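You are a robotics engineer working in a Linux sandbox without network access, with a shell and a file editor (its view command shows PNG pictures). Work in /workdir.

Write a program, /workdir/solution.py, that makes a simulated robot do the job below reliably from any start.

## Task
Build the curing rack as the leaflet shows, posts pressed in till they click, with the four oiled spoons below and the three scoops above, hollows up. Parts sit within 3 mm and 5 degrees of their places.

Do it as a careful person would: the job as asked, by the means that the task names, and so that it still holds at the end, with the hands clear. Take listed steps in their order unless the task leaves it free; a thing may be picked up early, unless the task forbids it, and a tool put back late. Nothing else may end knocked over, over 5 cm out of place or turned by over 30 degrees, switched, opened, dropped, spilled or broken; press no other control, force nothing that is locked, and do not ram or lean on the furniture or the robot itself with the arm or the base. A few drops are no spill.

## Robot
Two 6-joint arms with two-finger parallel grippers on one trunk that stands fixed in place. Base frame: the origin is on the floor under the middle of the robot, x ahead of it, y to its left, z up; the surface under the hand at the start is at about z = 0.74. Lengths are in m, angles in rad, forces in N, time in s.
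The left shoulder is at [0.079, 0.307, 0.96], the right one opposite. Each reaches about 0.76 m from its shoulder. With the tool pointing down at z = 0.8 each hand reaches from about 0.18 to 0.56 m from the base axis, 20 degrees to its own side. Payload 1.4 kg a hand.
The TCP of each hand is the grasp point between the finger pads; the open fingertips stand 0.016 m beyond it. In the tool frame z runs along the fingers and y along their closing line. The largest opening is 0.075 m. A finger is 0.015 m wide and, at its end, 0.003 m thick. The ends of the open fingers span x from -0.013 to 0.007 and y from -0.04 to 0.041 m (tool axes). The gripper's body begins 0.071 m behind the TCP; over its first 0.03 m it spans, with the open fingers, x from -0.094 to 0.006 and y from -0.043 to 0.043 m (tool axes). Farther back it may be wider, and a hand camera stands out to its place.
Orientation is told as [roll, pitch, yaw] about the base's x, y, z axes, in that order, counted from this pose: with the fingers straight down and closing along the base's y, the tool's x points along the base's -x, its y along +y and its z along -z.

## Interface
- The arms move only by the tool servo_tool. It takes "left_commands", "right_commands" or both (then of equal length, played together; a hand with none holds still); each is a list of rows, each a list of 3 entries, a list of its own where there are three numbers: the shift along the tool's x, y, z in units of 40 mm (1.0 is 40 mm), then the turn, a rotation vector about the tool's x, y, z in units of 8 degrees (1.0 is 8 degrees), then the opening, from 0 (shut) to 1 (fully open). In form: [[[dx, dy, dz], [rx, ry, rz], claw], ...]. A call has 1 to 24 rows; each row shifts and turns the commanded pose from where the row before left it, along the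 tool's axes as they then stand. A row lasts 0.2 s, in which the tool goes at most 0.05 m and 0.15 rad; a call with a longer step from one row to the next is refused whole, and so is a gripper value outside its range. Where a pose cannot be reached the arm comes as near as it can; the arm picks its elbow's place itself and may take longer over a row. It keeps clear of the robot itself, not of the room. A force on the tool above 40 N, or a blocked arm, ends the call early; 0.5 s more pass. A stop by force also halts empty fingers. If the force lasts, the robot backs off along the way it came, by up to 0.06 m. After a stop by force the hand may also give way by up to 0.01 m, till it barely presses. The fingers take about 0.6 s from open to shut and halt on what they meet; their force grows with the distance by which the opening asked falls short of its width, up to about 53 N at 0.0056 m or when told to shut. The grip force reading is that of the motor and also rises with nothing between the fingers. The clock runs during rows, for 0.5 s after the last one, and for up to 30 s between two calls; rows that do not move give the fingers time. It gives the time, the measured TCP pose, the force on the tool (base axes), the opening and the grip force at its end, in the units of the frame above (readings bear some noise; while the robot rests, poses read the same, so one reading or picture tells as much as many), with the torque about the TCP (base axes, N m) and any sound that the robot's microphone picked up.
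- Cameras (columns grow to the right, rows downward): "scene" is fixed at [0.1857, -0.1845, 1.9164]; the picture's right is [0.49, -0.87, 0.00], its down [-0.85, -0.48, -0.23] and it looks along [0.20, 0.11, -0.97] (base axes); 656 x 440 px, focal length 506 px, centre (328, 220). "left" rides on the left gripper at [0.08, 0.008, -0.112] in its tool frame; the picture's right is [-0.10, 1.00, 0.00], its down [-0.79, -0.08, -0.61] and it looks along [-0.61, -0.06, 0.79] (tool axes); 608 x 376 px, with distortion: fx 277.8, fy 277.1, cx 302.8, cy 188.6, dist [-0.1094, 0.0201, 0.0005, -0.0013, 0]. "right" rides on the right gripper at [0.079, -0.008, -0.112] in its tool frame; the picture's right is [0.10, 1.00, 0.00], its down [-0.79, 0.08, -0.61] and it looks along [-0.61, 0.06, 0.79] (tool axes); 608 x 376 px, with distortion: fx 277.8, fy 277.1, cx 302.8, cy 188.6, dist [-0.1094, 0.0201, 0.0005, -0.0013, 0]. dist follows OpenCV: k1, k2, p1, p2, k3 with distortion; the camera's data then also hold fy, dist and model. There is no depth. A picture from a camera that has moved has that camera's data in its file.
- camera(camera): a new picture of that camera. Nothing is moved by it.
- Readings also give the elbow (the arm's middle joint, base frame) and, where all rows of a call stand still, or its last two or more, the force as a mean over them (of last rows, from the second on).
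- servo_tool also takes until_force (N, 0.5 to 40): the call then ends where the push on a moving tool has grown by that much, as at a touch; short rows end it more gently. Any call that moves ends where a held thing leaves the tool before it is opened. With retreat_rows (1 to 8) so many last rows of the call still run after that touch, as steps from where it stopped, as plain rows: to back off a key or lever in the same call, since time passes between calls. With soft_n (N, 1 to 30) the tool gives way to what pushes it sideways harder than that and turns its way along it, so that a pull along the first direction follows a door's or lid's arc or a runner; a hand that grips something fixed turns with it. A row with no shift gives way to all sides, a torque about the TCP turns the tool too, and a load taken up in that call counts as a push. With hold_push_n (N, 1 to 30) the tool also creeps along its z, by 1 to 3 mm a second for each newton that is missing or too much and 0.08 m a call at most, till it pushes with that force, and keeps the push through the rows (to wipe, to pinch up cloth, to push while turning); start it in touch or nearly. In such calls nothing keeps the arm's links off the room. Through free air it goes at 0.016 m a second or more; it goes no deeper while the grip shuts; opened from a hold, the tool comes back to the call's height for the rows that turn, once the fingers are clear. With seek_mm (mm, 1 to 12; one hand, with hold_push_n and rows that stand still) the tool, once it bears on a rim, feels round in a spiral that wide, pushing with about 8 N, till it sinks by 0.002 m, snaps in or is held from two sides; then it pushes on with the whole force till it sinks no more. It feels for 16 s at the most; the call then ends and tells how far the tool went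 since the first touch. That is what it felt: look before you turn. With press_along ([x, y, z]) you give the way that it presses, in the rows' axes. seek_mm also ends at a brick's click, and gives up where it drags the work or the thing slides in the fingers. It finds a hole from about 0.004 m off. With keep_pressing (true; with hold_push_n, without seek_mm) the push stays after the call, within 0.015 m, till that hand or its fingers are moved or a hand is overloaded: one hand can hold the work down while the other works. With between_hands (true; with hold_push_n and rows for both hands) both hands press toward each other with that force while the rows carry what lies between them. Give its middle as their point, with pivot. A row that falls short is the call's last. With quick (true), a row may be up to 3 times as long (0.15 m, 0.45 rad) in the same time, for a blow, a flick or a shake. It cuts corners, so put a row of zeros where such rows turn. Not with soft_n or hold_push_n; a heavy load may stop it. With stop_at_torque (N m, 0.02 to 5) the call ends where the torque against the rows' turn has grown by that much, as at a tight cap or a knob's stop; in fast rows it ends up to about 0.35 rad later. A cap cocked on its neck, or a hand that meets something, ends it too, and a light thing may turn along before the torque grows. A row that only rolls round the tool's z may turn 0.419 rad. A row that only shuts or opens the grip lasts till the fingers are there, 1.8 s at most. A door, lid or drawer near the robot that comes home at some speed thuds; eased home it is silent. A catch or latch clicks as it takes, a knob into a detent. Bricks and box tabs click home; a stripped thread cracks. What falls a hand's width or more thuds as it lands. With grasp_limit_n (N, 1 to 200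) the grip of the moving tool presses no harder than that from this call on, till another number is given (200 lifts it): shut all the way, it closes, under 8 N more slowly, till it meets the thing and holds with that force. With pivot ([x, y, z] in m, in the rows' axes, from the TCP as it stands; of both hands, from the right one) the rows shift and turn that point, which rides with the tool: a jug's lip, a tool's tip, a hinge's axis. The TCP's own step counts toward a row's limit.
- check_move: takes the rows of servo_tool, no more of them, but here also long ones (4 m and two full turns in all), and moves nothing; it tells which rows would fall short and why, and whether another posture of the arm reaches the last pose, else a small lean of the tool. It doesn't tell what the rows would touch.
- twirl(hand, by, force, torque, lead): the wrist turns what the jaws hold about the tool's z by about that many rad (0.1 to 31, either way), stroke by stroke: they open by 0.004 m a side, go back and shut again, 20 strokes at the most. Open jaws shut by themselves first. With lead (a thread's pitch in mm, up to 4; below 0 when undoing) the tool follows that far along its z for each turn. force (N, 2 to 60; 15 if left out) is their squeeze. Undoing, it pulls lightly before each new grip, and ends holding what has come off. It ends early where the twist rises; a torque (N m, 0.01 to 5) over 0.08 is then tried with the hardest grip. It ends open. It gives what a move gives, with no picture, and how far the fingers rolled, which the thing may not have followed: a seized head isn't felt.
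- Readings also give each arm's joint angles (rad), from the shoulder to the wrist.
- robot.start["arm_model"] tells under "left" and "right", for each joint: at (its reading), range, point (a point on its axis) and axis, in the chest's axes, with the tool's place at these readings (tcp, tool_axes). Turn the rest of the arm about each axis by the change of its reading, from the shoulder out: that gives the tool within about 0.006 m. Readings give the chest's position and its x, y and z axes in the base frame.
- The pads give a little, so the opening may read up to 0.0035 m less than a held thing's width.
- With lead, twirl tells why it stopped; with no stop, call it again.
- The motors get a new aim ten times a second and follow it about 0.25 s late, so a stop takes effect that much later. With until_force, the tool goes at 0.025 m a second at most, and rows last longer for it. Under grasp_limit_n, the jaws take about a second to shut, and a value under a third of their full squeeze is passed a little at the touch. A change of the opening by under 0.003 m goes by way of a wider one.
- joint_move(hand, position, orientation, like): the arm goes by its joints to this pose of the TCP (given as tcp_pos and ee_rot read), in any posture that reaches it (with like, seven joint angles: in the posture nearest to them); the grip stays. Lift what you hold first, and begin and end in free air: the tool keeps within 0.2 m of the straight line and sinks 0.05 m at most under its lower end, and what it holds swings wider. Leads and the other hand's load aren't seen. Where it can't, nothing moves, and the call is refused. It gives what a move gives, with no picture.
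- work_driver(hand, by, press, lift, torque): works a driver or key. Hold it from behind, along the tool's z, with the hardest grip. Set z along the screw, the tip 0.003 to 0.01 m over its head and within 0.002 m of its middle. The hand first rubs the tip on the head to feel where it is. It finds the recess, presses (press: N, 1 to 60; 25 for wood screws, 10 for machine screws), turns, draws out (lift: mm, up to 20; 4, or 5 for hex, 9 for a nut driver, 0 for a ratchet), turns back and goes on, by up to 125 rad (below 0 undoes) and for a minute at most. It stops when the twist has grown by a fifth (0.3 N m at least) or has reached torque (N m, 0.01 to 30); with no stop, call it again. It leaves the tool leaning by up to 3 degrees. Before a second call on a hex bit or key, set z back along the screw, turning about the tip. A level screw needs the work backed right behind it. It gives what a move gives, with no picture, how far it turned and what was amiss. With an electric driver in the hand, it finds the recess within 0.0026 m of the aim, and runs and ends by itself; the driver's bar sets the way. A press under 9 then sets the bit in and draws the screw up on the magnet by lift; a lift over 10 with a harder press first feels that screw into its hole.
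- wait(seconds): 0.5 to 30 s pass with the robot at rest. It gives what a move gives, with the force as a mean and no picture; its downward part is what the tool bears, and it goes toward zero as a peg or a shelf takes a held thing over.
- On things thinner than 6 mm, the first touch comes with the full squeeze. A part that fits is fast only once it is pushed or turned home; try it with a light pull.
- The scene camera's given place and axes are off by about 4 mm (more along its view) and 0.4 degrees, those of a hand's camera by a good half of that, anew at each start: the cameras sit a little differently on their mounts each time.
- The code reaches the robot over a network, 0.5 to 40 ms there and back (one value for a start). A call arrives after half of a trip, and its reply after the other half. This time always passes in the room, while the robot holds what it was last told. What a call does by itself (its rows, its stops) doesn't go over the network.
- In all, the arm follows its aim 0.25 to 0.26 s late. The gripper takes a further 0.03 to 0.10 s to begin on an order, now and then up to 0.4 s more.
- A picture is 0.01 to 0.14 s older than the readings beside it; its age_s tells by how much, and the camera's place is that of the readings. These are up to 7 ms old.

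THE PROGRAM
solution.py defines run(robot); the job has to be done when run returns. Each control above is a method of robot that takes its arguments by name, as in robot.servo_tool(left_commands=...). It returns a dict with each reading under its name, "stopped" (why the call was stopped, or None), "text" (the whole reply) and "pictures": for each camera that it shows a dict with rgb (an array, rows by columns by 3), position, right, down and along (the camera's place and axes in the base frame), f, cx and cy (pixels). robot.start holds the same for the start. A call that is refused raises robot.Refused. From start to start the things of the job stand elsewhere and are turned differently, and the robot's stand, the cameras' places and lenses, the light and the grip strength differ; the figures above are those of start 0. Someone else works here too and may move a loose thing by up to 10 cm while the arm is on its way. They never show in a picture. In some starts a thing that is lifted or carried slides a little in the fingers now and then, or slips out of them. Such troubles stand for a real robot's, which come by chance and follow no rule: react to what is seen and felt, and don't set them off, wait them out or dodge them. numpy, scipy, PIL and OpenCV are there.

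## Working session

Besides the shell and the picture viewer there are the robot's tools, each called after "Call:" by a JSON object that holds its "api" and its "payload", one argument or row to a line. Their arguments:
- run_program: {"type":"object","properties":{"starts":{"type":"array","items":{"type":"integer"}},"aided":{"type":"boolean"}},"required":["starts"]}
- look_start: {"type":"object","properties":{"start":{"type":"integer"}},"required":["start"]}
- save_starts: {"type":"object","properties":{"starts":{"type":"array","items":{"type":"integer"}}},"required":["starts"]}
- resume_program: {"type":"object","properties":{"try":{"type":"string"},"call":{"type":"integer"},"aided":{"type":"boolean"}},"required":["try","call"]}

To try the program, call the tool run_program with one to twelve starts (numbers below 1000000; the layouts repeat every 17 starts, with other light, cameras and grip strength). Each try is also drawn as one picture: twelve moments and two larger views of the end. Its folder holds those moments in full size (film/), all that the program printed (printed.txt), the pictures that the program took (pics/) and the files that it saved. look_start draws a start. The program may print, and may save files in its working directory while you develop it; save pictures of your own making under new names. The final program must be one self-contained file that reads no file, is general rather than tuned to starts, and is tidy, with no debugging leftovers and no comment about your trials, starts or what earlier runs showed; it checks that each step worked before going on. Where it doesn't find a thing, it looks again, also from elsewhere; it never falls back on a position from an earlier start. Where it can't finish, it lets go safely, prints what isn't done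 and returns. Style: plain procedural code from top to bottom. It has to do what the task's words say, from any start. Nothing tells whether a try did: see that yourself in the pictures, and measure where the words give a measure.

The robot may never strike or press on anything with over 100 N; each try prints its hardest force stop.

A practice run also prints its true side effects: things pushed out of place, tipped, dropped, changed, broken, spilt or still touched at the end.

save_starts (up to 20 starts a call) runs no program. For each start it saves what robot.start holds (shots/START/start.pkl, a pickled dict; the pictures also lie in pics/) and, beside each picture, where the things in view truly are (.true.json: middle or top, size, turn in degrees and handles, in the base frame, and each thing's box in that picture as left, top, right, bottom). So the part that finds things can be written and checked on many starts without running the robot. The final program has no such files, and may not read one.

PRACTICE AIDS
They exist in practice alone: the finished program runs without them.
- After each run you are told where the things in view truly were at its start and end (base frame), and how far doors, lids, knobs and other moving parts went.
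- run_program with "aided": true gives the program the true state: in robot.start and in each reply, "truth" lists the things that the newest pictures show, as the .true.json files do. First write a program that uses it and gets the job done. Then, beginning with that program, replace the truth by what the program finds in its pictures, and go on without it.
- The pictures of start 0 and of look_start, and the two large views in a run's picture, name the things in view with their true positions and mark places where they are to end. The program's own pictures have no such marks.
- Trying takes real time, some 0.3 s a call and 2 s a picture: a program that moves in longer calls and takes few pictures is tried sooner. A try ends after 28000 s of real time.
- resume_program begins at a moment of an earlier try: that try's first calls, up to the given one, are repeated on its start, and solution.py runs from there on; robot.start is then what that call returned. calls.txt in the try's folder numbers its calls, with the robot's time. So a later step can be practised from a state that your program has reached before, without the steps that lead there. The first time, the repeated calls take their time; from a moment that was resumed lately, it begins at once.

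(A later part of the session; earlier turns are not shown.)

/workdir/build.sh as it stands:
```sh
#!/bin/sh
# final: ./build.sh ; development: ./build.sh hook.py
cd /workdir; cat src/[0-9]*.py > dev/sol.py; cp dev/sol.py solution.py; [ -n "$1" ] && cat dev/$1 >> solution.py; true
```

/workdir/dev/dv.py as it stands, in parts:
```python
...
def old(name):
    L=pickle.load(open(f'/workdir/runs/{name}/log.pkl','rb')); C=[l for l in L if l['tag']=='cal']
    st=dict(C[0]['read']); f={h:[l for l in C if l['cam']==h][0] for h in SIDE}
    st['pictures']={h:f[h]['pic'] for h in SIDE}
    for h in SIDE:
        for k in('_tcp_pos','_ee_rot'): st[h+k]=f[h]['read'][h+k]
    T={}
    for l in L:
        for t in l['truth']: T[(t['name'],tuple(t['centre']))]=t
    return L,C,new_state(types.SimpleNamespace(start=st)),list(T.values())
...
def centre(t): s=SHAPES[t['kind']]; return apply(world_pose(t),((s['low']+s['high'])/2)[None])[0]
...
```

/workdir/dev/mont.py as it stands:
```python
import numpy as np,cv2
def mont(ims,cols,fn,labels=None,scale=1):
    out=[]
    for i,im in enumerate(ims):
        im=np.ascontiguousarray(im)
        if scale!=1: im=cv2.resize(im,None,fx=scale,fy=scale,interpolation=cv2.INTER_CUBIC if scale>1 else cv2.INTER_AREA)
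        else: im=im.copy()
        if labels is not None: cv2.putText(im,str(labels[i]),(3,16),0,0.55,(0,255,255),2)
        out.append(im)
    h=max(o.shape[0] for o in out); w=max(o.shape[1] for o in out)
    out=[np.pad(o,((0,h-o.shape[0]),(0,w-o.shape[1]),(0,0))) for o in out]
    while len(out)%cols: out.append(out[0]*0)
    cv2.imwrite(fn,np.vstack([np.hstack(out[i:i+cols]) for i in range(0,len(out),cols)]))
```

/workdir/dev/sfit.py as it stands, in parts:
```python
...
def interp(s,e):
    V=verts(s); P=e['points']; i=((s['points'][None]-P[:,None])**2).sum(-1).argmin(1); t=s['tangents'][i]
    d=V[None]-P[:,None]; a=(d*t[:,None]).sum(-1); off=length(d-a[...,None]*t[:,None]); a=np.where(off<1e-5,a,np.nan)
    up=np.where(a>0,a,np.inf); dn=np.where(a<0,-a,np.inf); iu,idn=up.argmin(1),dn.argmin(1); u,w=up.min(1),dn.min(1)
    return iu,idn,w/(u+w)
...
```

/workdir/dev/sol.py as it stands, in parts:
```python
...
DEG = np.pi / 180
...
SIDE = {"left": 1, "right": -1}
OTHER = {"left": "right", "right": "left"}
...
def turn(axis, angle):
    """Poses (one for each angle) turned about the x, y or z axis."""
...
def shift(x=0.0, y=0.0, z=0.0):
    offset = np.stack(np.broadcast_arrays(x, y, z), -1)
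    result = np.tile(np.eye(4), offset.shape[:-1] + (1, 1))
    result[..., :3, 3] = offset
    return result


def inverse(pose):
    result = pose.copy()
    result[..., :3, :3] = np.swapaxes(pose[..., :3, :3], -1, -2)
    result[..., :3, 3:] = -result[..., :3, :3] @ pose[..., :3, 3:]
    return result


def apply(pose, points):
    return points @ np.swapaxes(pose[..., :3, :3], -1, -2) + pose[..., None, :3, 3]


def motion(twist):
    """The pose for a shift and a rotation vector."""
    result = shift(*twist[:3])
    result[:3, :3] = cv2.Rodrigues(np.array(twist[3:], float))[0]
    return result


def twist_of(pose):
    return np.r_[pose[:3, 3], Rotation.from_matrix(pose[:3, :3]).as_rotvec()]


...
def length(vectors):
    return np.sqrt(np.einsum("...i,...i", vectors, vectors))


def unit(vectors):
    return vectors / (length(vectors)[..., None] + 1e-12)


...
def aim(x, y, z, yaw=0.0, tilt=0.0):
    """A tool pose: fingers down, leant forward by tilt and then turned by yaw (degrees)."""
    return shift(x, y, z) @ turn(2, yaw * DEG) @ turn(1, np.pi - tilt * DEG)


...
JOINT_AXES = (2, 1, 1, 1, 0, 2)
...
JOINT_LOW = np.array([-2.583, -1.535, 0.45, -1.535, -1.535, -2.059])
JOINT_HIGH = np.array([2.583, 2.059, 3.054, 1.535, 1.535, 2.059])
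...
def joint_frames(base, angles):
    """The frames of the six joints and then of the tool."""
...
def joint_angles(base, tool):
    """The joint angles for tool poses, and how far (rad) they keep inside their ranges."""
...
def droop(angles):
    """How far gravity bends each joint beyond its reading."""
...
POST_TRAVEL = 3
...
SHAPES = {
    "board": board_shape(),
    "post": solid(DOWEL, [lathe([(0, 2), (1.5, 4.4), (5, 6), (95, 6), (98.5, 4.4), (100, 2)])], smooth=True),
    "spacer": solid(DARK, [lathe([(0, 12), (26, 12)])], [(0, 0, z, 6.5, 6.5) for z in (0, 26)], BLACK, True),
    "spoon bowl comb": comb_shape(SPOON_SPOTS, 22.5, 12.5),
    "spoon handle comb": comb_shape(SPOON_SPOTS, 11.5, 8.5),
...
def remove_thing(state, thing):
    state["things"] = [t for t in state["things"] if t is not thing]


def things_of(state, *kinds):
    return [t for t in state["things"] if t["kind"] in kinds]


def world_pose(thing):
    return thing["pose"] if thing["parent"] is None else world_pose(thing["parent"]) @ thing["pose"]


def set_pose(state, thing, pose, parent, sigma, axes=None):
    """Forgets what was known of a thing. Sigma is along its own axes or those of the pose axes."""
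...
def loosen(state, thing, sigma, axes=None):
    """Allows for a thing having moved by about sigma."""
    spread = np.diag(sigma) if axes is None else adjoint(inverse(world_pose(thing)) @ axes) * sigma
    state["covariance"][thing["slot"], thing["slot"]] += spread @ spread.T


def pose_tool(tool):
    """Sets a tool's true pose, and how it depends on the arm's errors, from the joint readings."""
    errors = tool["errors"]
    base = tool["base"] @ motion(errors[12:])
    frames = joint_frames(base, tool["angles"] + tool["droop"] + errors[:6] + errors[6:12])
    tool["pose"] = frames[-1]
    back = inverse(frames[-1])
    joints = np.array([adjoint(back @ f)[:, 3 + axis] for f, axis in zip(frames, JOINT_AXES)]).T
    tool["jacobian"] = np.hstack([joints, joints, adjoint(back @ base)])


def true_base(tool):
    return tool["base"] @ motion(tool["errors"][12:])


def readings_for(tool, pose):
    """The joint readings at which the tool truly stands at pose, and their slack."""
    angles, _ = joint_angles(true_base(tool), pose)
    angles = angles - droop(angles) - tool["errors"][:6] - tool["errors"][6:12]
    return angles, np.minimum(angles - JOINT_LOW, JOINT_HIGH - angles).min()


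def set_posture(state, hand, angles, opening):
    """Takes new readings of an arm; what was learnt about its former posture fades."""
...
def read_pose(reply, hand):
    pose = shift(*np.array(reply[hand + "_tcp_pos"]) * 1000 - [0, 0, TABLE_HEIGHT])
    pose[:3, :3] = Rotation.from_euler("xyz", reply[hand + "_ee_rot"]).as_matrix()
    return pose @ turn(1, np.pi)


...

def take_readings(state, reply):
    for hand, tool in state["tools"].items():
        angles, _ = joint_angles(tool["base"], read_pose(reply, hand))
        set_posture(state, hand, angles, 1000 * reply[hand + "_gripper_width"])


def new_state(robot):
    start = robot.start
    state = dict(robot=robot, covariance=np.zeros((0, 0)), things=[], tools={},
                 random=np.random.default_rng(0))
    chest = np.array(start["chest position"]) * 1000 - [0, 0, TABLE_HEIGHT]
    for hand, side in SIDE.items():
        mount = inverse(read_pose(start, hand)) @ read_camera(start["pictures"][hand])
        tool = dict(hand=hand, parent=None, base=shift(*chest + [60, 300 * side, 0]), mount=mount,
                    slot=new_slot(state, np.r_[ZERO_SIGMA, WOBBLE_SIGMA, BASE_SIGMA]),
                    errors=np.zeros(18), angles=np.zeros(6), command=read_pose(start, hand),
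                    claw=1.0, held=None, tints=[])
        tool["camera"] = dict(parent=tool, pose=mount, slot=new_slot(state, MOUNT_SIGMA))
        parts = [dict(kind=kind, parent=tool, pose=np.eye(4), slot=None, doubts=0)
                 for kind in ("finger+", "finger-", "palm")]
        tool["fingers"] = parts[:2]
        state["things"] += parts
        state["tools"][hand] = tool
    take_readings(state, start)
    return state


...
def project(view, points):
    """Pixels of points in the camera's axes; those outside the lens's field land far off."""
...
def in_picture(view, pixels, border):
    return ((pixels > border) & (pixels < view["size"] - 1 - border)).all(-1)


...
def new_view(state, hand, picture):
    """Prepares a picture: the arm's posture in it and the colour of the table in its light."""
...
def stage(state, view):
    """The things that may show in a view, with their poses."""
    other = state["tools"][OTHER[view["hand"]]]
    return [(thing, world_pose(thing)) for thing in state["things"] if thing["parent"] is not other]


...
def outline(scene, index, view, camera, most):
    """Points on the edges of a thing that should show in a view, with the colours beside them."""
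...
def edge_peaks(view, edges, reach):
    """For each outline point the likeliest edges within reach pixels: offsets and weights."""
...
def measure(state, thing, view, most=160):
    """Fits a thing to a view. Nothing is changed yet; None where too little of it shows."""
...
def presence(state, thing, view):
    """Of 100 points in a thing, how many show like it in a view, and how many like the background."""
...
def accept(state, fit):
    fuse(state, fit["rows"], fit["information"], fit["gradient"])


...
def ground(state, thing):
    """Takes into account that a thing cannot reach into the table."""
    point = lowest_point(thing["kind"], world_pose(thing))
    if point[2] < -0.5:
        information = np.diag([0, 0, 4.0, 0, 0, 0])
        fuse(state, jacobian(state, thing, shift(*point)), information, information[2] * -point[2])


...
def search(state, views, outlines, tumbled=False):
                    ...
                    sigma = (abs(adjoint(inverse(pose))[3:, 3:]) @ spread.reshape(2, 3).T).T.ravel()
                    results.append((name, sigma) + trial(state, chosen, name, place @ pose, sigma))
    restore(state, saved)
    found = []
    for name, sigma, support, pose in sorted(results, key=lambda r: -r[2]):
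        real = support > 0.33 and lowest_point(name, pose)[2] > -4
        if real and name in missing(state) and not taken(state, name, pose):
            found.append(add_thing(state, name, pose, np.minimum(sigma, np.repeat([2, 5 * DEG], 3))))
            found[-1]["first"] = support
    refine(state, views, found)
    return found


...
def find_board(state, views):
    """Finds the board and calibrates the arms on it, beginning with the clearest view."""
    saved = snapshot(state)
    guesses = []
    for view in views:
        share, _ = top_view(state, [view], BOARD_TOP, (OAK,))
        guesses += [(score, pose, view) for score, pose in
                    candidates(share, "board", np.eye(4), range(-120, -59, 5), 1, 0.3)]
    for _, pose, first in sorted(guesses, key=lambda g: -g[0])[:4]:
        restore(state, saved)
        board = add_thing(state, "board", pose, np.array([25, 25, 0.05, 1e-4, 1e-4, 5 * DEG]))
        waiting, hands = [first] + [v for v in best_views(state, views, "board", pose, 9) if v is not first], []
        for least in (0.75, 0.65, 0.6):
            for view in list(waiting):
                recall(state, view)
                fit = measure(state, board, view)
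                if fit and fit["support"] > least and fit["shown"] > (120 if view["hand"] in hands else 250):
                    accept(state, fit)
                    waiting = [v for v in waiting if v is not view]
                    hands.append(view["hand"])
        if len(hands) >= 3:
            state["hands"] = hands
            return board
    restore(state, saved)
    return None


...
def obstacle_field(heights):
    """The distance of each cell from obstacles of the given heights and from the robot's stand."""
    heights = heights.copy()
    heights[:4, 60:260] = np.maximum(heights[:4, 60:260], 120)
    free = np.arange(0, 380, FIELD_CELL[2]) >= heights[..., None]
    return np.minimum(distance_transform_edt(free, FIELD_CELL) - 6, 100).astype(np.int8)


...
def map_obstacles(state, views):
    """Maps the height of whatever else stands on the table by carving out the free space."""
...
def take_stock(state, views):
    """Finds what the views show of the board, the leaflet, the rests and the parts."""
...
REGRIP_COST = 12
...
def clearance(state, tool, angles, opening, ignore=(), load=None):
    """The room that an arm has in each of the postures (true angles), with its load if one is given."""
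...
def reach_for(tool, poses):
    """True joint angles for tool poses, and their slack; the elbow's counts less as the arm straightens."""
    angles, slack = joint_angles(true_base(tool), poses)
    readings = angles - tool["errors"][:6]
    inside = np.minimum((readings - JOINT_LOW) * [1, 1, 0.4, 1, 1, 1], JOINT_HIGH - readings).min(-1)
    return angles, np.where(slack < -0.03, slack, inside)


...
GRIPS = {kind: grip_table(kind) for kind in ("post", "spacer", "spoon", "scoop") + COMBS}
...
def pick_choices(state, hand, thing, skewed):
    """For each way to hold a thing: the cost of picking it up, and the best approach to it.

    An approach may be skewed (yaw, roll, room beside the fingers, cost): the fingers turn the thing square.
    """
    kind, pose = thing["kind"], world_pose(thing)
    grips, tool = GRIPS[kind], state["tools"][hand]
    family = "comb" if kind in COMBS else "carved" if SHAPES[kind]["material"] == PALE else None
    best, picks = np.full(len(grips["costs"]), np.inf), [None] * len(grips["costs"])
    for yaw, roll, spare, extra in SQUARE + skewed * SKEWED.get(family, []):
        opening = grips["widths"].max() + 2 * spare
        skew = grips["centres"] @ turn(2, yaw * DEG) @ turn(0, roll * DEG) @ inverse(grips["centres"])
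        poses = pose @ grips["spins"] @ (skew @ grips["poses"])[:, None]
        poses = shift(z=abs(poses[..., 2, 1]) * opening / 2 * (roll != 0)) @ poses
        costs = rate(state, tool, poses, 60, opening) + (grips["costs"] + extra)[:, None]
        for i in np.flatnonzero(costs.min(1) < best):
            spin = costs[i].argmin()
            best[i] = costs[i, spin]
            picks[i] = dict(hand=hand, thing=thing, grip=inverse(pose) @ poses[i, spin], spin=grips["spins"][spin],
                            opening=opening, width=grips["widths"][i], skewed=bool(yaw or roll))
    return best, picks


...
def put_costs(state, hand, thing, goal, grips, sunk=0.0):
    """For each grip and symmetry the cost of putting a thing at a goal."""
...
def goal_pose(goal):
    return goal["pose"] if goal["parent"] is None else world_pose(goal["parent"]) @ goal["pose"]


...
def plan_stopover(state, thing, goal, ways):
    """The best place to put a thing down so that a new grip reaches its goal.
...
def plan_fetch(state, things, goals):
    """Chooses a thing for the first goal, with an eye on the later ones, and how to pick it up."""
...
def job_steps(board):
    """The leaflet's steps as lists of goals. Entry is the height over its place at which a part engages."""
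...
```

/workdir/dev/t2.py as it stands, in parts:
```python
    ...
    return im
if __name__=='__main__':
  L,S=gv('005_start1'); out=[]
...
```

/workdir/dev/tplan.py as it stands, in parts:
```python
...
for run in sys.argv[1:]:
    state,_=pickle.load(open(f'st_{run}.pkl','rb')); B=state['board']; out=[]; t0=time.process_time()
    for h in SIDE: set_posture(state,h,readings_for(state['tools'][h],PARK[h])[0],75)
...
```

```bash
cd /workdir && python3 - <<'E'
s=open('src/30_estimate.py').read()
s=s.replace('''def readings_for(tool, pose):
    """The joint readings at which the tool truly stands at pose, and their slack."""
    angles, _ = joint_angles(true_base(tool), pose)
    angles = angles - droop(angles) - tool["errors"][:6] - tool["errors"][6:12]
    return angles, np.minimum(angles - JOINT_LOW, JOINT_HIGH - angles).min()
''','''def true_angles(tool):
    return tool["angles"] + tool["droop"] + tool["errors"][:6] + tool["errors"][6:12]


def readings_for(tool, angles):
    """The joint readings at which the arm truly stands in a posture."""
    return angles - droop(angles) - tool["errors"][:6] - tool["errors"][6:12]
''')
s=s.replace('''    errors = tool["errors"]
    base = tool["base"] @ motion(errors[12:])
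    frames = joint_frames(base, tool["angles"] + tool["droop"] + errors[:6] + errors[6:12])
''','''    base = true_base(tool)
    frames = joint_frames(base, true_angles(tool))
''')
s=s.replace('''                    claw=1.0, held=None, tints=[])''','''                    lead=np.zeros(6), claw=1.0, held=None, tints=[])''')
s=s.replace('''def take_readings(state, reply):
''','''def take_readings(state, reply):
    state["reply"] = reply
''')
s=s.replace('''def things_of(state, *kinds):''','''def is_among(thing, things):
    return any(thing is other for other in things)


def things_of(state, *kinds):''')
s=s.replace('''    state["things"] = [t for t in state["things"] if t is not thing]
''','''    state["things"] = [t for t in state["things"] if t is not thing and t["parent"] is not thing]
''')
open('src/30_estimate.py','w').write(s)
s=open('src/50_find.py').read()
s=s.replace('''            found[-1]["first"] = support
''','').replace('''            state["hands"] = hands
''','')
s=s.replace('''    heights[:4, 60:260] = np.maximum(heights[:4, 60:260], 120)
''','''    heights[:4, 60:260] = np.maximum(heights[:4, 60:260], 120)
    heights[:1, 88:112] = heights[:1, 208:232] = 290
''')
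open('src/50_find.py','w').write(s)
E
cat > src/60_move.py <<'E'
# ---------------------------------------------------------------- moving the arms

FRICTION_LAG = np.array([0.08, 0.18, 0.12, 0.38, 0.42, 0.45]) * DEG
STIFFNESS = np.array([360, 360, 360, 10, 10, 10]) * 1000.0
SWEEP = np.array([500, 500, 400, 280, 200, 120])
STILL = [[0.0, 0.0, 0.0], [0.0, 0.0, 0.0]]
SAFE_GAP = 14.0
PARK = {hand: aim(260, 340 * side, 280, 10 * side, 10) for hand, side in SIDE.items()}


def call(state, hand, rows, **options):
    """Sends rows to one arm and takes the readings; stops at the first call that is cut short."""
    for i in range(0, len(rows), 24):
        reply = state["robot"].servo_tool(**{hand + "_commands": rows[i:i + 24]}, **options)
        take_readings(state, reply)
        if reply["stopped"]:
            state["tools"][hand].update(command=read_pose(reply, hand), lead=np.zeros(6))
            break
    return reply


def drive(state, hand, postures, pace, free=True, **options):
    """Moves an arm through postures, at most pace mm a row, leading it against its friction.

    If it sets out from free air, whatever it lags beyond its friction counts as an error of the command.
    """
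    tool = state["tools"][hand]
    commanded, _ = joint_angles(tool["base"], tool["command"])
    if free:
        tool["lead"] = np.clip(commanded - tool["angles"], -FRICTION_LAG, FRICTION_LAG)
        commanded = tool["angles"] + tool["lead"]
    path = [commanded]
    for posture in postures:
        angles = readings_for(tool, posture)
        change = angles - (path[-1] - tool["lead"])
        tool["lead"] += (FRICTION_LAG * np.sign(change) - tool["lead"]) * np.minimum(1, abs(change) / (0.4 * DEG))
        path += list(np.linspace(path[-1], angles + tool["lead"], int(abs(change).max() / 0.02) + 2)[1:])
    path = np.array(path)
    poses = joint_frames(tool["base"], path)[-1]
    turns = Rotation.from_matrix((inverse(poses[:-1]) @ poses[1:])[:, :3, :3]).magnitude()
    effort = np.maximum(length(np.diff(poses[:, :3, 3], axis=0)) / pace, turns / min(0.135, pace / 200))
    effort = np.r_[0, np.cumsum(effort + 1e-9)]
    speeds = np.ones(int(effort[-1]) + (3 if effort[-1] > 1.5 else 1))
    if len(speeds) > 3:
        speeds[[0, 1, -2, -1]] = 0.3, 0.7, 0.7, 0.3
    marks = np.r_[0, np.cumsum(speeds)] / speeds.sum() * effort[-1]
    poses = joint_frames(tool["base"], np.stack([np.interp(marks, effort, joint) for joint in path.T], -1))[-1]
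    steps = [twist_of(step) for step in inverse(poses[:-1]) @ poses[1:]]
    rows = [[list(s[:3] / 40), list(s[3:] / (8 * DEG)), tool["claw"]] for s in steps]
    tool["command"] = poses[-1]
    return call(state, hand, rows + [STILL + [tool["claw"]]], **options)


def set_claw(state, hand, opening, **options):
    tool = state["tools"][hand]
    tool["claw"] = float(np.clip(opening / 75, 0, 1))
    return call(state, hand, [STILL + [tool["claw"]]] * 2, **options)


def straight(tool, start, end):
    """The postures along a straight line between two tool poses, as far as it is within reach."""
    twist = twist_of(inverse(start) @ end)
    count = int(max(length(twist[:3]) / 7, length(twist[3:]) / 0.04)) + 1
    angles, slack = reach_for(tool, np.array([start @ motion(twist * k / count) for k in range(count + 1)]))
    within = np.logical_and.accumulate(slack >= min(slack[0] - 0.002, 0.02))
    return angles[within]


def slide(state, hand, pose, pace=15.0, free=True, **options):
    """Moves the tool along a straight line: from where it stands if that is free air, else from its aim."""
    tool = state["tools"][hand]
    start = tool["pose"] if free else tool["aim"]
    postures = straight(tool, start, pose)
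    tool["aim"] = joint_frames(true_base(tool), postures[-1])[-1]
    reply = drive(state, hand, postures[min(1, len(postures) - 1):], pace, free, **options)
    if reply["stopped"]:
        tool["aim"] = tool["pose"]
    return reply


def swing(start, end):
    return np.linspace(start, end, int(abs(end - start) @ SWEEP / 22) + 2)


def margins(state, tool, postures):
    """The least room that the arm and its load have in each posture."""
    opening = tool["opening"] if tool["held"] else 75 * tool["claw"]
    return np.minimum(*clearance(state, tool, postures, opening, load=tool["held"]))


def ways_out(state, tool, pose):
    """Paths from a tool pose to open space: straight up, then lifting the shoulder."""
    column = straight(tool, pose, shift(z=180) @ pose)
    rooms = margins(state, tool, column)
    fine = np.logical_and.accumulate(rooms >= min(rooms[0] - 3, 6))
    ways = []
    for top in sorted({min(i, fine.sum() - 1) for i in (0, 4, 9, 16, 26)}):
        for lift in (0, 0.15, 0.35, 0.6):
            arc = swing(column[top], column[top] - [0, lift, 0, 0, 0, 0])[1:]
            gaps = margins(state, tool, arc)
            if gaps[-1] >= SAFE_GAP and gaps.min() >= min(rooms[top] - 0.5, SAFE_GAP):
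                ways.append(np.vstack([column[:top + 1], arc]))
    return ways


def plan_route(state, tool, pose):
    """Postures that take the arm and its load to a tool pose with room to spare, or None."""
    def span(*postures):
        return length(np.diff(np.vstack(postures), axis=0) * SWEEP).sum()

    def clear(start, end):
        return margins(state, tool, swing(start, end)).min() >= SAFE_GAP

    outs, ins = ways_out(state, tool, tool["pose"]), [way[::-1] for way in ways_out(state, tool, pose)]
    pairs = sorted(((out, back) for out in outs for back in ins), key=lambda pair: span(*pair))
    for out, back in pairs[:12] + pairs[12::max(1, len(pairs) // 40)]:
        if clear(out[-1], back[0]):
            return np.vstack([out, back])
    for _ in range(150 * bool(pairs)):
        out, back = pairs[state["random"].integers(len(pairs))]
        via = (out[-1] + back[0]) / 2 + state["random"].normal(0, 0.35, 6) - [0, 0.3, 0, 0, 0, 0]
        if reach_for(tool, joint_frames(true_base(tool), via)[-1])[1] > 0.1 and clear(out[-1], via) and clear(via, back[0]):
            return np.vstack([out, via, back])
    return None


def travel(state, hand, pose, opening=None):
    """Takes an arm to a tool pose, after parking the other one. Tells whether it got there."""
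    tool = state["tools"][hand]
    if pose is not PARK[hand] and length(state["tools"][OTHER[hand]]["pose"][:3, 3] - PARK[OTHER[hand]][:3, 3]) > 40:
        travel(state, OTHER[hand], PARK[OTHER[hand]])
    if opening is not None:
        tool["claw"] = min(opening / 75, 1)
    route = plan_route(state, tool, pose)
    if route is None:
        return False
    tight = np.flatnonzero(margins(state, tool, route) >= SAFE_GAP)[-1]
    reply = drive(state, hand, route[1:tight + 1], 28.0 if tool["held"] else 40.0)
    if not reply["stopped"]:
        reply = drive(state, hand, route[tight:], 15.0)
    tool["aim"] = tool["pose"]
    return not reply["stopped"] and length(tool["pose"][:3, 3] - pose[:3, 3]) < 12


def photograph(state, hand):
    return new_view(state, hand, state["robot"].camera(camera=hand)["pictures"][hand])


E
cat > src/70_watch.py <<'E'
# ---------------------------------------------------------------- keeping track

DRIFT_SIGMA = np.array([0.1, 0.1, 0.05, 0.03 * DEG, 0.03 * DEG, 0.05 * DEG])
NUDGE_SIGMA = np.array([5, 5, 0.2, 0.1 * DEG, 0.1 * DEG, 4 * DEG])
TUMBLE_SIGMA = np.array([4, 4, 3, 6 * DEG, 6 * DEG, 5 * DEG])
GRIP_SIGMA = np.array([1.5, 0.4, 1.5, 1 * DEG, 2.5 * DEG, 1 * DEG])
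SLIP_SIGMA = np.array([5, 0.4, 5, 2 * DEG, 9 * DEG, 2 * DEG])


def allow_for_a_move(state, thing):
    """Loosens a thing in the ways in which it can have moved."""
    if "hand" in (thing["parent"] or {}):
        loosen(state, thing, SLIP_SIGMA, thing["parent"]["pose"])
    else:
        flat = thing["parent"] is None and thing["kind"] not in ("spoon", "scoop")
        middle = apply(world_pose(thing), SHAPES[thing["kind"]]["inside"]).mean(0)
        loosen(state, thing, NUDGE_SIGMA if flat else TUMBLE_SIGMA, shift(*middle))


def look(state, hand, focus=()):
    """Takes a picture and brings the estimate in line with it.

    A thing that fits badly, or is in focus, is also tried as having moved. One that is gone is forgotten.
    """
    tool, view = state["tools"][hand], photograph(state, hand)
    camera = world_pose(tool["camera"])
    shown = []
    for thing, pose in stage(state, view):
        if thing["slot"] is not None and thing["kind"] != "leaflet":
            points = apply(inverse(camera) @ pose, SHAPES[thing["kind"]]["points"])
            size = (in_picture(view, project(view, points), 3) / length(points) * (length(points) < 520)).sum()
            if size > 0.05:
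                shown.append((is_among(thing, focus), -size, len(shown), thing))
    for finger in tool["fingers"] * (tool["opening"] > 55):
        fit = measure(state, finger, view)
        if fit and fit["support"] > 0.45:
            accept(state, fit)
    doubtful = []
    for in_focus, _, _, thing in sorted(shown):
        loosen(state, thing, DRIFT_SIGMA)
        fit = None if in_focus else measure(state, thing, view)
        if fit and fit["support"] > 0.6 and fit["surprise"] < 20:
            accept(state, fit)
        elif in_focus or fit and fit["shown"] > 60:
            doubtful.append(thing)
    for thing in doubtful:
        if is_among(thing, state["things"]):
            reconsider(state, thing, view)
    return view


def reconsider(state, thing, view):
    """Decides whether a thing has stayed, has moved a little or is gone."""
    stayed, covariance = measure(state, thing, view), state["covariance"].copy()
    allow_for_a_move(state, thing)
    moved = measure(state, thing, view)
    supports = [fit["support"] if fit else 0 for fit in (stayed, moved)]
    if supports[1] > max(0.55, supports[0] + 0.1) and moved["shown"] > 60:
        accept(state, moved)
        ground(state, thing)
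    else:
        state["covariance"] = covariance
        if supports[0] > 0.45:
            accept(state, stayed)
    like, unlike = presence(state, thing, view)
    if unlike > max(15, like) and max(supports) < 0.55 and "hand" not in (thing["parent"] or {}):
        forget(state, thing)


def forget(state, thing):
    state["lost"].append(world_pose(thing)[:3, 3])
    remove_thing(state, thing)


E
cat > src/80_handle.py <<'E'
# ---------------------------------------------------------------- handling parts

def squared(kind, pose, pinch):
    """The pose in the tool that a thing takes as the fingers shut on it at pinch (in its own axes)."""
    if kind in ("post", "spacer"):
        pose = pose @ turn(2, np.arctan2(-pose[1, 0], pose[1, 1]))
    across = pose[:3, 1] * np.sign(pose[1, 1])
    axis = np.cross(across, [0, 1, 0])
    point = apply(pose, pinch[None])[0]
    turned = motion(np.r_[0, 0, 0, unit(axis) * np.arcsin(min(length(axis), 1))])
    return shift(point[0], 0, point[2]) @ turned @ shift(*-point) @ pose


def holds(state, hand):
    """Whether the hand still has its load; if not, the load counts as lost."""
    tool = state["tools"][hand]
    if tool["held"] and tool["opening"] < 3:
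        forget(state, tool["held"])
        tool["held"] = None
    return tool["held"] is not None


def rise(state, hand, least, free=True):
    """Goes straight up by at least so much, and on till the hand and its load are clear."""
    tool = state["tools"][hand]
    start = tool["pose"]
    column = straight(tool, start, shift(z=130) @ start)
    heights = joint_frames(true_base(tool), column)[-1][:, 2, 3] - start[2, 3]
    clear = (heights >= least) & (margins(state, tool, column) > 9)
    height = heights[clear.argmax()] if clear.any() else heights[-1]
    if not free:
        slide(state, hand, shift(z=3) @ start, 8, False)
    return slide(state, hand, shift(z=height) @ start, 12, free)


def pick(state, choice):
    """Picks a thing up. Tells whether the hand holds it."""
    hand, thing = choice["hand"], choice["thing"]
    tool, kind, planned = state["tools"][hand], thing["kind"], world_pose(thing)

    def grasp(height):
        return shift(z=height) @ world_pose(thing) @ choice["grip"]

    def still_there():
        look(state, hand, [thing])
        return is_among(thing, state["things"]) and length(grasp(0)[:3, 3] - (planned @ choice["grip"])[:3, 3]) < 6

    top = apply(planned, SHAPES[kind]["corners"])[:, 2].max()
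    height = min(top + 30 - grasp(0)[2, 3], 60)
    if not travel(state, hand, grasp(height), choice["opening"]) or not still_there():
        return False
    slide(state, hand, grasp(height - 5))
    slide(state, hand, grasp(0), until_force=12)
    if not still_there():
        rise(state, hand, height, False)
        return False
    error = grasp(0)[:3, 3] - tool["pose"][:3, 3]
    if length(error) > 5:
        rise(state, hand, height, False)
        return False
    if length(error) > 1.5:
        slide(state, hand, grasp(0), 5)
    set_claw(state, hand, 0)
    if not -5 < tool["opening"] - choice["width"] < 5 or tool["opening"] < 3:
        set_claw(state, hand, choice["opening"])
        allow_for_a_move(state, thing)
        rise(state, hand, height, False)
        return False
    pose = squared(kind, inverse(tool["pose"]) @ world_pose(thing), choice["pinch"])
    set_pose(state, thing, tool["pose"] @ pose, tool, GRIP_SIGMA, tool["pose"])
    tool["held"] = thing
    rise(state, hand, 30, False)
    if holds(state, hand):
        look(state, hand, [thing])
    return holds(state, hand)


def press(state, hand):
    """Pushes the post in the hand down with growing force. Tells whether it clicked."""
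    tool = state["tools"][hand]
    angles, foot = true_angles(tool), world_pose(tool["held"])[:3, 3]
    frames = joint_frames(true_base(tool), angles)
    levers = np.array([np.cross(f[:3, axis], foot - f[:3, 3])[2] for f, axis in zip(frames, JOINT_AXES)])
    for force in (5, 10, 15, 20, 25, 30, 35, 40, 45):
        reply = drive(state, hand, [angles - force * levers / STIFFNESS], 10, False)
        if "click" in reply["text"] or reply["stopped"]:
            break
    if not reply["stopped"]:
        drive(state, hand, [angles], 10, False)
    tool["aim"] = tool["pose"]
    return "click" in reply["text"]


def put(state, hand, goal, spin):
    """Sets the thing in the hand down at a goal and lets go. Tells whether it got there."""
    tool = state["tools"][hand]
    thing, entry = tool["held"], goal["entry"]

    def target(height):
        return shift(z=height) @ goal_pose(goal) @ spin @ inverse(thing["pose"])

    def above():
        return world_pose(thing)[2, 3] - goal_pose(goal)[2, 3]

    if not travel(state, hand, target(entry + 16)):
        return False
    for attempt in range(4):
        for height in (entry + 10, entry + 5):
            if not holds(state, hand):
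                return False
            look(state, hand, [thing, state["board"]])
            slide(state, hand, target(height), 8)
        depth = max(entry - 8, 0)
        slide(state, hand, target(depth), 4)
        if above() < depth + 3.5:
            break
        slide(state, hand, target(entry + 14), 8, False)
    else:
        return False
    slide(state, hand, target(POST_TRAVEL if thing["kind"] == "post" else 0), 8, False, until_force=12)
    if goal.get("press"):
        thing["clicked"] = press(state, hand)
    set_claw(state, hand, tool["opening"] + 9)
    tool["held"] = None
    set_pose(state, thing, goal_pose(goal) @ spin, goal["parent"], np.repeat([1.5, 1.5 * DEG], 3))
    if goal["parent"]:
        loosen(state, state["board"], NUDGE_SIGMA / 4)
    rise(state, hand, 35, False)
    look(state, hand, [thing])
    return is_among(thing, state["things"])


E
cat > src/90_run.py <<'E'
# ---------------------------------------------------------------- the job

SURVEY = {
    "left": [(440, 40, 190, 60, -20), (440, 40, 230, -30, 15), (480, 160, 230, -120, -20),
             (400, 460, 230, -30, 0), (240, 460, 230, -30, -20), (360, 460, 280, 30, 15),
             (440, 400, 280, 60, 15), (400, 340, 280, 120, -20)],
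    "right": [(360, 40, 230, -60, -20), (480, -260, 190, 90, -20), (400, -260, 280, 120, -20),
              (280, -380, 280, 30, 15), (280, -320, 230, 0, -10), (480, -320, 280, 0, 15),
              (400, -380, 280, -60, 15), (400, -380, 280, -120, -20)]}


def survey(state):
    """Pictures of the whole table, taken from high above it."""
    views = []
    for hand in SIDE:
        drive(state, hand, [reach_for(state["tools"][hand], PARK[hand])[0]], 45)
    for hand, places in SURVEY.items():
        for pose in [aim(*place) for place in places] + [PARK[hand]]:
            drive(state, hand, [reach_for(state["tools"][hand], pose)[0]], 45)
            if pose is not PARK[hand]:
                views.append(photograph(state, hand))
    return views


def deliver(state, hand, goal):
    """Takes the thing in the hand to its goal, or to a stopover if this grip won't do."""
    thing = state["tools"][hand]["held"]
    grip = inverse(thing["pose"])[None]
    costs = put_costs(state, hand, thing, goal, grip, 4)[0]
    if costs.min() > REGRIP_COST + 8:
        cost, _, _, spot = plan_stopover(state, thing, goal, [(hand, grip, np.zeros(1))])
        if cost + REGRIP_COST < costs.min():
            goal, costs = spot, put_costs(state, hand, thing, spot, grip, 4)[0]
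    if costs.min() < np.inf and put(state, hand, goal, GRIPS[thing["kind"]]["spins"][costs.argmin()]):
        thing["placed"] = goal.get("final", False)
    return thing.get("placed", False)


def build(state):
    for goals in job_steps(state["board"]):
        for i, goal in enumerate(goals):
            for attempt in range(5):
                things = [t for t in things_of(state, goal["kind"]) if not t.get("placed")]
                choice = plan_fetch(state, things, goals[i:]) if things else None
                if choice is None:
                    break
                if pick(state, choice):
                    if deliver(state, choice["hand"], goal):
                        break
                    if holds(state, choice["hand"]):
                        return


def run(robot):
    state = new_state(robot)
    views = survey(state)
    take_stock(state, views)
    map_obstacles(state, views)
    take_readings(state, state["reply"])
    build(state)
    for hand in SIDE:
        travel(state, hand, PARK[hand])
E
python3 - <<'E'
s=open('/workdir/src/30_estimate.py').read()
s=s.replace('things=[], tools={},','things=[], lost=[], tools={},')
open('/workdir/src/30_estimate.py','w').write(s)
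s=open('/workdir/src/55_plan.py').read()
s=s.replace('''                            opening=opening, width=grips["widths"][i], skewed=bool(yaw or roll))''','''                            pinch=grips["centres"][i, :3, 3], opening=opening, width=grips["widths"][i],
                            skewed=bool(yaw or roll))''')
open('/workdir/src/55_plan.py','w').write(s)
E
cat > dev/hook.py <<'E'


# ---- development only
import pickle as _pk, time as _tm, sys as _sys, os as _os, traceback as _tb
np.set_printoptions(precision=1, suppress=True, linewidth=200)
_N = dict(calls=0, looks=0, f=None, t=0)
def _say(*a): print(f"[{_N['calls']} {_N['t']:.0f}s]", *a, file=_N['f'], flush=True)
class _Rec:
    def __init__(s, r):
        s.r = r; s.start = r.start; s.Refused = r.Refused; s.f = open('log.pkl', 'wb'); s.put('start', {}, r.start)
    def put(s, name, kw, rep):
        rep = dict(rep); rep.pop('text', None) if name == 'camera' else None
        rep['pictures'] = {c: dict(p, rgb=cv2.imencode('.png', p['rgb'], [cv2.IMWRITE_PNG_COMPRESSION, 1])[1]) for c, p in rep.get('pictures', {}).items()}
        _pk.dump((name, kw, rep), s.f); s.f.flush()
    def __getattr__(s, name):
        def f(**kw):
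            rep = getattr(s.r, name)(**kw); s.put(name, kw, rep); _N['calls'] += 1; _N['t'] = rep.get('time', _N['t'])
            if rep.get('stopped'): _say('   STOPPED', rep['stopped'])
            for l in rep.get('text', '').split('\n'):
                if any(w in l.lower() for w in ('sound', 'click', 'heard', 'thud', 'short')): _say('   TEXT', l[:200])
            return rep
        return f
def _dump(state, fn, *more):
    _pk.dump((dict(state, robot=None, reply={k: v for k, v in state['reply'].items() if k != 'pictures'}, **({} if fn.startswith('ck') else dict(field=None, table=None, heights=None))),) + more, open(fn, 'wb'))
def _tw(P): t = twist_of(P); return np.r_[t[:3], t[3:] / DEG]
def _wrap(name):
    def deco(g):
        f = globals()[name]; globals()[name] = lambda *a, **k: g(f, *a, **k)
    return deco
@_wrap('look')
def _(f, state, hand, focus=()):
    before = [(t, t['pose']) for t in focus]; tp = state['tools'][hand]['pose']; _N['looks'] += 1
    _dump(state, f"lk/{_N['calls'] + 1}.pkl", hand, list(focus))
    v = f(state, hand, focus)
    _say('  look', hand, 'tool', _tw(inverse(tp) @ state['tools'][hand]['pose']), *[f"{t['kind']} {_tw(inverse(p) @ t['pose'])}" for t, p in before])
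    im = cv2.resize(v['rgb'].clip(0, 255).astype('u1')[:, :, ::-1], None, fx=1.5, fy=1.5, interpolation=cv2.INTER_CUBIC)
    sc = stage(state, v); cam = world_pose(state['tools'][hand]['camera'])
    for i in range(len(sc)):
        e = outline(sc, i, v, cam, 120)
        if e is not None:
            pl, w = edge_peaks(v, e, 3)
            for p, k in zip(e['pixels'], (w * np.exp(-.5 * (pl / .8) ** 2)).max(1)):
                cv2.circle(im, tuple(int(x) for x in np.round(((p + .5) * 1.5 - .5) * 8)), 6, (255, 80, 0) if k > .4 else (0, 0, 255), -1, cv2.LINE_AA, 3)
    cv2.imwrite(f"lk/{_N['calls']}.jpg", im)
    return v
@_wrap('forget')
def _(f, state, thing): _say('  FORGET', thing['kind'], world_pose(thing)[:3, 3]); return f(state, thing)
@_wrap('slide')
def _(f, state, hand, pose, *a, **k):
    r = f(state, hand, pose, *a, **k); T = state['tools'][hand]
    _say('    slide', pose[:3, 3], 'err', T['pose'][:3, 3] - pose[:3, 3], _tw(inverse(pose) @ T['pose'])[3:], 'F', np.array(r[hand + '_wrist_force'])); return r
@_wrap('travel')
def _(f, state, hand, pose, *a):
    r = f(state, hand, pose, *a); _say('  travel', hand, pose[:3, 3], r, 'err', state['tools'][hand]['pose'][:3, 3] - pose[:3, 3]); return r
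@_wrap('set_claw')
def _(f, state, hand, opening, **k):
    r = f(state, hand, opening, **k); _say('    claw', round(opening, 1), '->', round(state['tools'][hand]['opening'], 1)); return r
@_wrap('plan_fetch')
def _(f, state, things, goals):
    _dump(state, f"ck{_N['calls']}.pkl"); r = f(state, things, goals)
    if r is None: _say('PLAN NONE', goals[0]['kind'])
    else:
        P = world_pose(r['thing']) @ r['grip']
        _say('PLAN', goals[0]['kind'], goals[0]['pose'][:3, 3], r['hand'], 'at', P[:3, 3], f"tilt {np.arccos(-P[2, 2]) / DEG:.0f} pinch {r['pinch']} w {r['width']:.1f} cost {r['cost']:.1f}", 'direct' * r['direct'], 'skewed' * r['skewed'])
    return r
@_wrap('press')
def _(f, state, hand):
    d = globals()['drive']; T = state['tools'][hand]; p0 = world_pose(T['held'])
    def dd(*a, **k):
        r = d(*a, **k); _say('    press', _tw(inverse(p0) @ world_pose(T['held'])), 'F', np.array(r[hand + '_wrist_force'])); return r
    globals()['drive'] = dd
    try: return f(state, hand)
    finally: globals()['drive'] = d
for _n in ('pick', 'put'):
    @_wrap(_n)
    def _(f, *a, _n=_n):
        r = f(*a); _say(' ' + _n, r); return r
_run = run
def run(robot):
    cv2.setNumThreads(1); _os.makedirs('lk', exist_ok=True); _N['f'] = open('trace.txt', 'w')
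    try: _run(_Rec(robot))
    except Exception: _say(_tb.format_exc()); print(_tb.format_exc()[-600:])
    print('cpu', round(_tm.process_time()), 'calls', _N['calls'], 'looks', _N['looks'])
E
./build.sh hook.py; python3 -c "import solution"; python3 -m pyflakes dev/sol.py 2>/dev/null
```

```text
(no output)
```

```bash
cd /workdir/dev; cat > mock.py <<'E'
from dv import *
class Fake:
    def __init__(s,state):
        s.st=state; s.p={h:joint_frames(T['base'],T['angles'])[-1] for h,T in state['tools'].items()}; s.w=dict(left=75,right=75); s.t=0; s.width=12
    def reply(s):
        r=dict(stopped=None,text='click',time=s.t)
        for h,P in s.p.items():
            r[h+'_tcp_pos']=(P[:3,3]+[0,0,740])/1000; r[h+'_ee_rot']=Rotation.from_matrix((P@turn(1,np.pi))[:3,:3]).as_euler('xyz'); r[h+'_gripper_width']=s.w[h]/1000; r[h+'_wrist_force']=[0,0,0]
        return r
    def servo_tool(s,**k):
        for h in SIDE:
            for d,r,c in k.get(h+'_commands',[]):
                assert length(np.array(d))*40<50 and length(np.array(r))*8*DEG<.15,(d,r)
                s.p[h]=s.p[h]@motion(np.r_[np.array(d)*40,np.array(r)*8*DEG]); s.w[h]=c*75 if c else s.width; s.t+=.2
        s.t+=.5
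        return s.reply()
def wrap(name):
    def deco(g):
        f=getattr(sol,name); setattr(sol,name,lambda *a,**k:g(f,*a,**k))
    return deco
out=[]
sol.look=lambda *a,**k:None
sol.FRICTION_LAG*=0; sol.press=lambda *a:True
@wrap('plan_fetch')
def _(f,state,things,goals,*a):
    p=f(state,things,goals,*a)
    if p is None: out.append('FAIL'+goals[0]['kind']+str([centre(t)[:2].round().tolist() for t in things]))
    else: out.append(f"{p['thing']['kind'][:3]}:{p['hand'][0]}{p['cost']:.0f}{'s'*p['skewed']}{'>'*(not p['direct'])}"); state['robot'].width=p['width']
    return p
@wrap('plan_route')
def _(f,state,tool,pose):
    r=f(state,tool,pose)
    if r is None: out.append(f"NOROUTE{tool['hand'][0]}{tool['pose'][:3,3].round()}{pose[:3,3].round()}{len(ways_out(state,tool,tool['pose']))},{len(ways_out(state,tool,pose))}")
    return r
for n in ('pick','put'):
    @wrap(n)
    def _(f,*a,n=n):
        r=f(*a)
        if not r: out.append('!'+n)
        return r
def load(run):
    state,_=pickle.load(open(f'st_{run}.pkl','rb')); state['lost']=[]; state['field']=obstacle_field(state['heights'])
    for h,T in state['tools'].items():
        set_posture(state,h,readings_for(T,reach_for(T,PARK[h])[0]),75); T.update(lead=np.zeros(6),command=joint_frames(T['base'],T['angles'])[-1])
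    state['robot']=Fake(state); take_readings(state,state['robot'].reply()); return state
if __name__=='__main__':
  for run in sys.argv[1:]:
    state=load(run); out.clear(); t0=time.process_time(); sol.build(state)
    print(run[-2:],f"{time.process_time()-t0:.0f}s sim {state['robot'].t:.0f}s",' '.join(out),flush=True)
E
timeout 500 python3 mock.py 006_start35 006_start37
```

```text
35 33s sim 514s pos:r8 pos:r4 pos:r0 pos:r0 spo:r2 spo:r0 spo:l2> spo:l1 spo:l1 spo:l3> spo:l1 spa:l0 spa:l0 spa:r0 spa:r0 sco:r1 sco:r0 sco:l3> sco:l7s sco:l7s
37 28s sim 486s pos:r4 pos:r1 pos:r0 pos:r0 spo:r1 spo:r0 spo:l4> spo:l1 spo:l0 spo:l1 spa:l0 spa:l0 spa:r0 spa:r0 sco:r1 sco:r0 sco:l3> sco:l2 sco:l1
```

Call:
{"api": "run_program", "payload": {
  "starts": [3,1],
  "aided": true
}}

```text
start 3: the program ran to its end; ended at 156 s after 79 calls; force stops 0; side effects: cure post3 is still touched; picture: runs/008_start3/film.png
truly, at the start (base frame, m): drip board middle [0.43, -0.017, 0.749], turned 83.0 degrees; spacer middle [0.239, 0.021, 0.753], turned -51.0 degrees; spacer middle [0.254, -0.062, 0.753], turned 50.0 degrees; spacer middle [0.276, -0.13, 0.753], turned -121.0 degrees; spacer middle [0.3, 0.109, 0.753], turned 4.0 degrees; spoon handle comb middle [0.34, -0.313, 0.751], turned -3.0 degrees; spoon bowl comb middle [0.38, -0.195, 0.751], turned 0.0 degrees; oiled spoon middle [0.338, 0.468, 0.751], turned 58.0 degrees; oiled spoon middle [0.318, 0.352, 0.76], turned 0.0 degrees; oiled spoon middle [0.318, 0.283, 0.76], turned 0.0 degrees; oiled spoon middle [0.319, 0.214, 0.76], turned 0.0 degrees; scoop handle comb middle [0.398, -0.251, 0.751], turned 0.0 degrees; scoop bowl comb middle [0.341, -0.361, 0.751], turned 2.0 degrees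; oiled scoop middle [0.53, 0.516, 0.75], turned -12.0 degrees; oiled scoop middle [0.503, 0.355, 0.764], turned 4.0 degrees; oiled scoop middle [0.508, 0.264, 0.764], turned 4.0 degrees
truly, at the end (base frame, m): drip board middle [0.431, -0.016, 0.749], turned 83.0 degrees; spacer middle [0.239, 0.021, 0.753], turned -51.0 degrees; spacer middle [0.254, -0.062, 0.753], turned 50.0 degrees; spacer middle [0.276, -0.13, 0.753], turned -121.0 degrees; spacer middle [0.3, 0.109, 0.753], turned 4.0 degrees; spoon handle comb middle [0.34, -0.313, 0.751], turned -3.0 degrees; spoon bowl comb middle [0.38, -0.195, 0.751], turned 0.0 degrees; oiled spoon middle [0.338, 0.468, 0.751], turned 58.0 degrees; oiled spoon middle [0.318, 0.352, 0.76], turned 0.0 degrees; oiled spoon middle [0.318, 0.283, 0.76], turned 0.0 degrees; oiled spoon middle [0.319, 0.214, 0.76], turned 0.0 degrees; scoop handle comb middle [0.398, -0.251, 0.751], turned 0.0 degrees; scoop bowl comb middle [0.341, -0.361, 0.751], turned 2.0 degrees; oiled scoop middle [0.53, 0.516, 0.75], turned -12.0 degrees; oiled scoop middle [0.503, 0.355, 0.764], turned 4.0 degrees; oiled scoop middle [0.508, 0.264, 0.764], turned 4.0 degrees
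cpu 67 calls 79 looks 11

start 1: the program ran to its end; ended at 773 s after 542 calls; force stops 0; side effects: cure spacer2 is still touched; picture: runs/008_start1/film.png
truly, at the start (base frame, m): drip board middle [0.446, 0.019, 0.749], turned 89.0 degrees; spacer middle [0.248, 0.139, 0.753], turned 26.0 degrees; spacer middle [0.301, 0.068, 0.753], turned -133.0 degrees; spacer middle [0.279, -0.064, 0.753], turned -4.0 degrees; spacer middle [0.306, 0.008, 0.753], turned 15.0 degrees; spoon handle comb middle [0.452, -0.328, 0.751], turned -8.0 degrees; spoon bowl comb middle [0.351, -0.183, 0.751], turned -4.0 degrees; oiled spoon middle [0.317, 0.484, 0.755], turned -162.0 degrees; oiled spoon middle [0.304, 0.372, 0.76], turned 2.0 degrees; oiled spoon middle [0.311, 0.302, 0.76], turned -3.0 degrees; oiled spoon middle [0.307, 0.233, 0.76], turned -3.0 degrees; scoop handle comb middle [0.356, -0.247, 0.751], turned 4.0 degrees; scoop bowl comb middle [0.39, -0.511, 0.751], turned -10.0 degrees; oiled scoop middle [0.559, 0.486, 0.75], turned -78.0 degrees; oiled scoop middle [0.593, 0.342, 0.75], turned -89.0 degrees; oiled scoop middle [0.487, 0.225, 0.764], turned -1.0 degrees
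truly, at the end (base frame, m): drip board middle [0.447, 0.019, 0.749], turned 88.0 degrees; spacer middle [0.453, -0.202, 0.753], turned -67.0 degrees; spacer middle [0.411, 0.143, 0.793], turned -177.0 degrees; spacer middle [0.25, -0.339, 1.015], turned -59.0 degrees; spacer middle [0.489, 0.14, 0.793], turned -31.0 degrees; spoon handle comb middle [0.409, 0.021, 0.769], turned 89.0 degrees; spoon bowl comb middle [0.487, 0.019, 0.769], turned 89.0 degrees; oiled spoon middle [0.318, 0.481, 0.755], turned -162.0 degrees; oiled spoon middle [0.305, 0.373, 0.76], turned 2.0 degrees; oiled spoon middle [0.311, 0.301, 0.76], turned -3.0 degrees; oiled spoon middle [0.307, 0.233, 0.76], turned -3.0 degrees; scoop handle comb middle [0.356, -0.247, 0.751], turned 4.0 degrees; scoop bowl comb middle [0.39, -0.511, 0.751], turned -10.0 degrees; oiled scoop middle [0.559, 0.486, 0.75], turned -78.0 degrees; oiled scoop middle [0.593, 0.342, 0.75], turned -89.0 degrees; oiled scoop middle [0.487, 0.225, 0.764], turned -1.0 degrees
cpu 170 calls 542 looks 109
```

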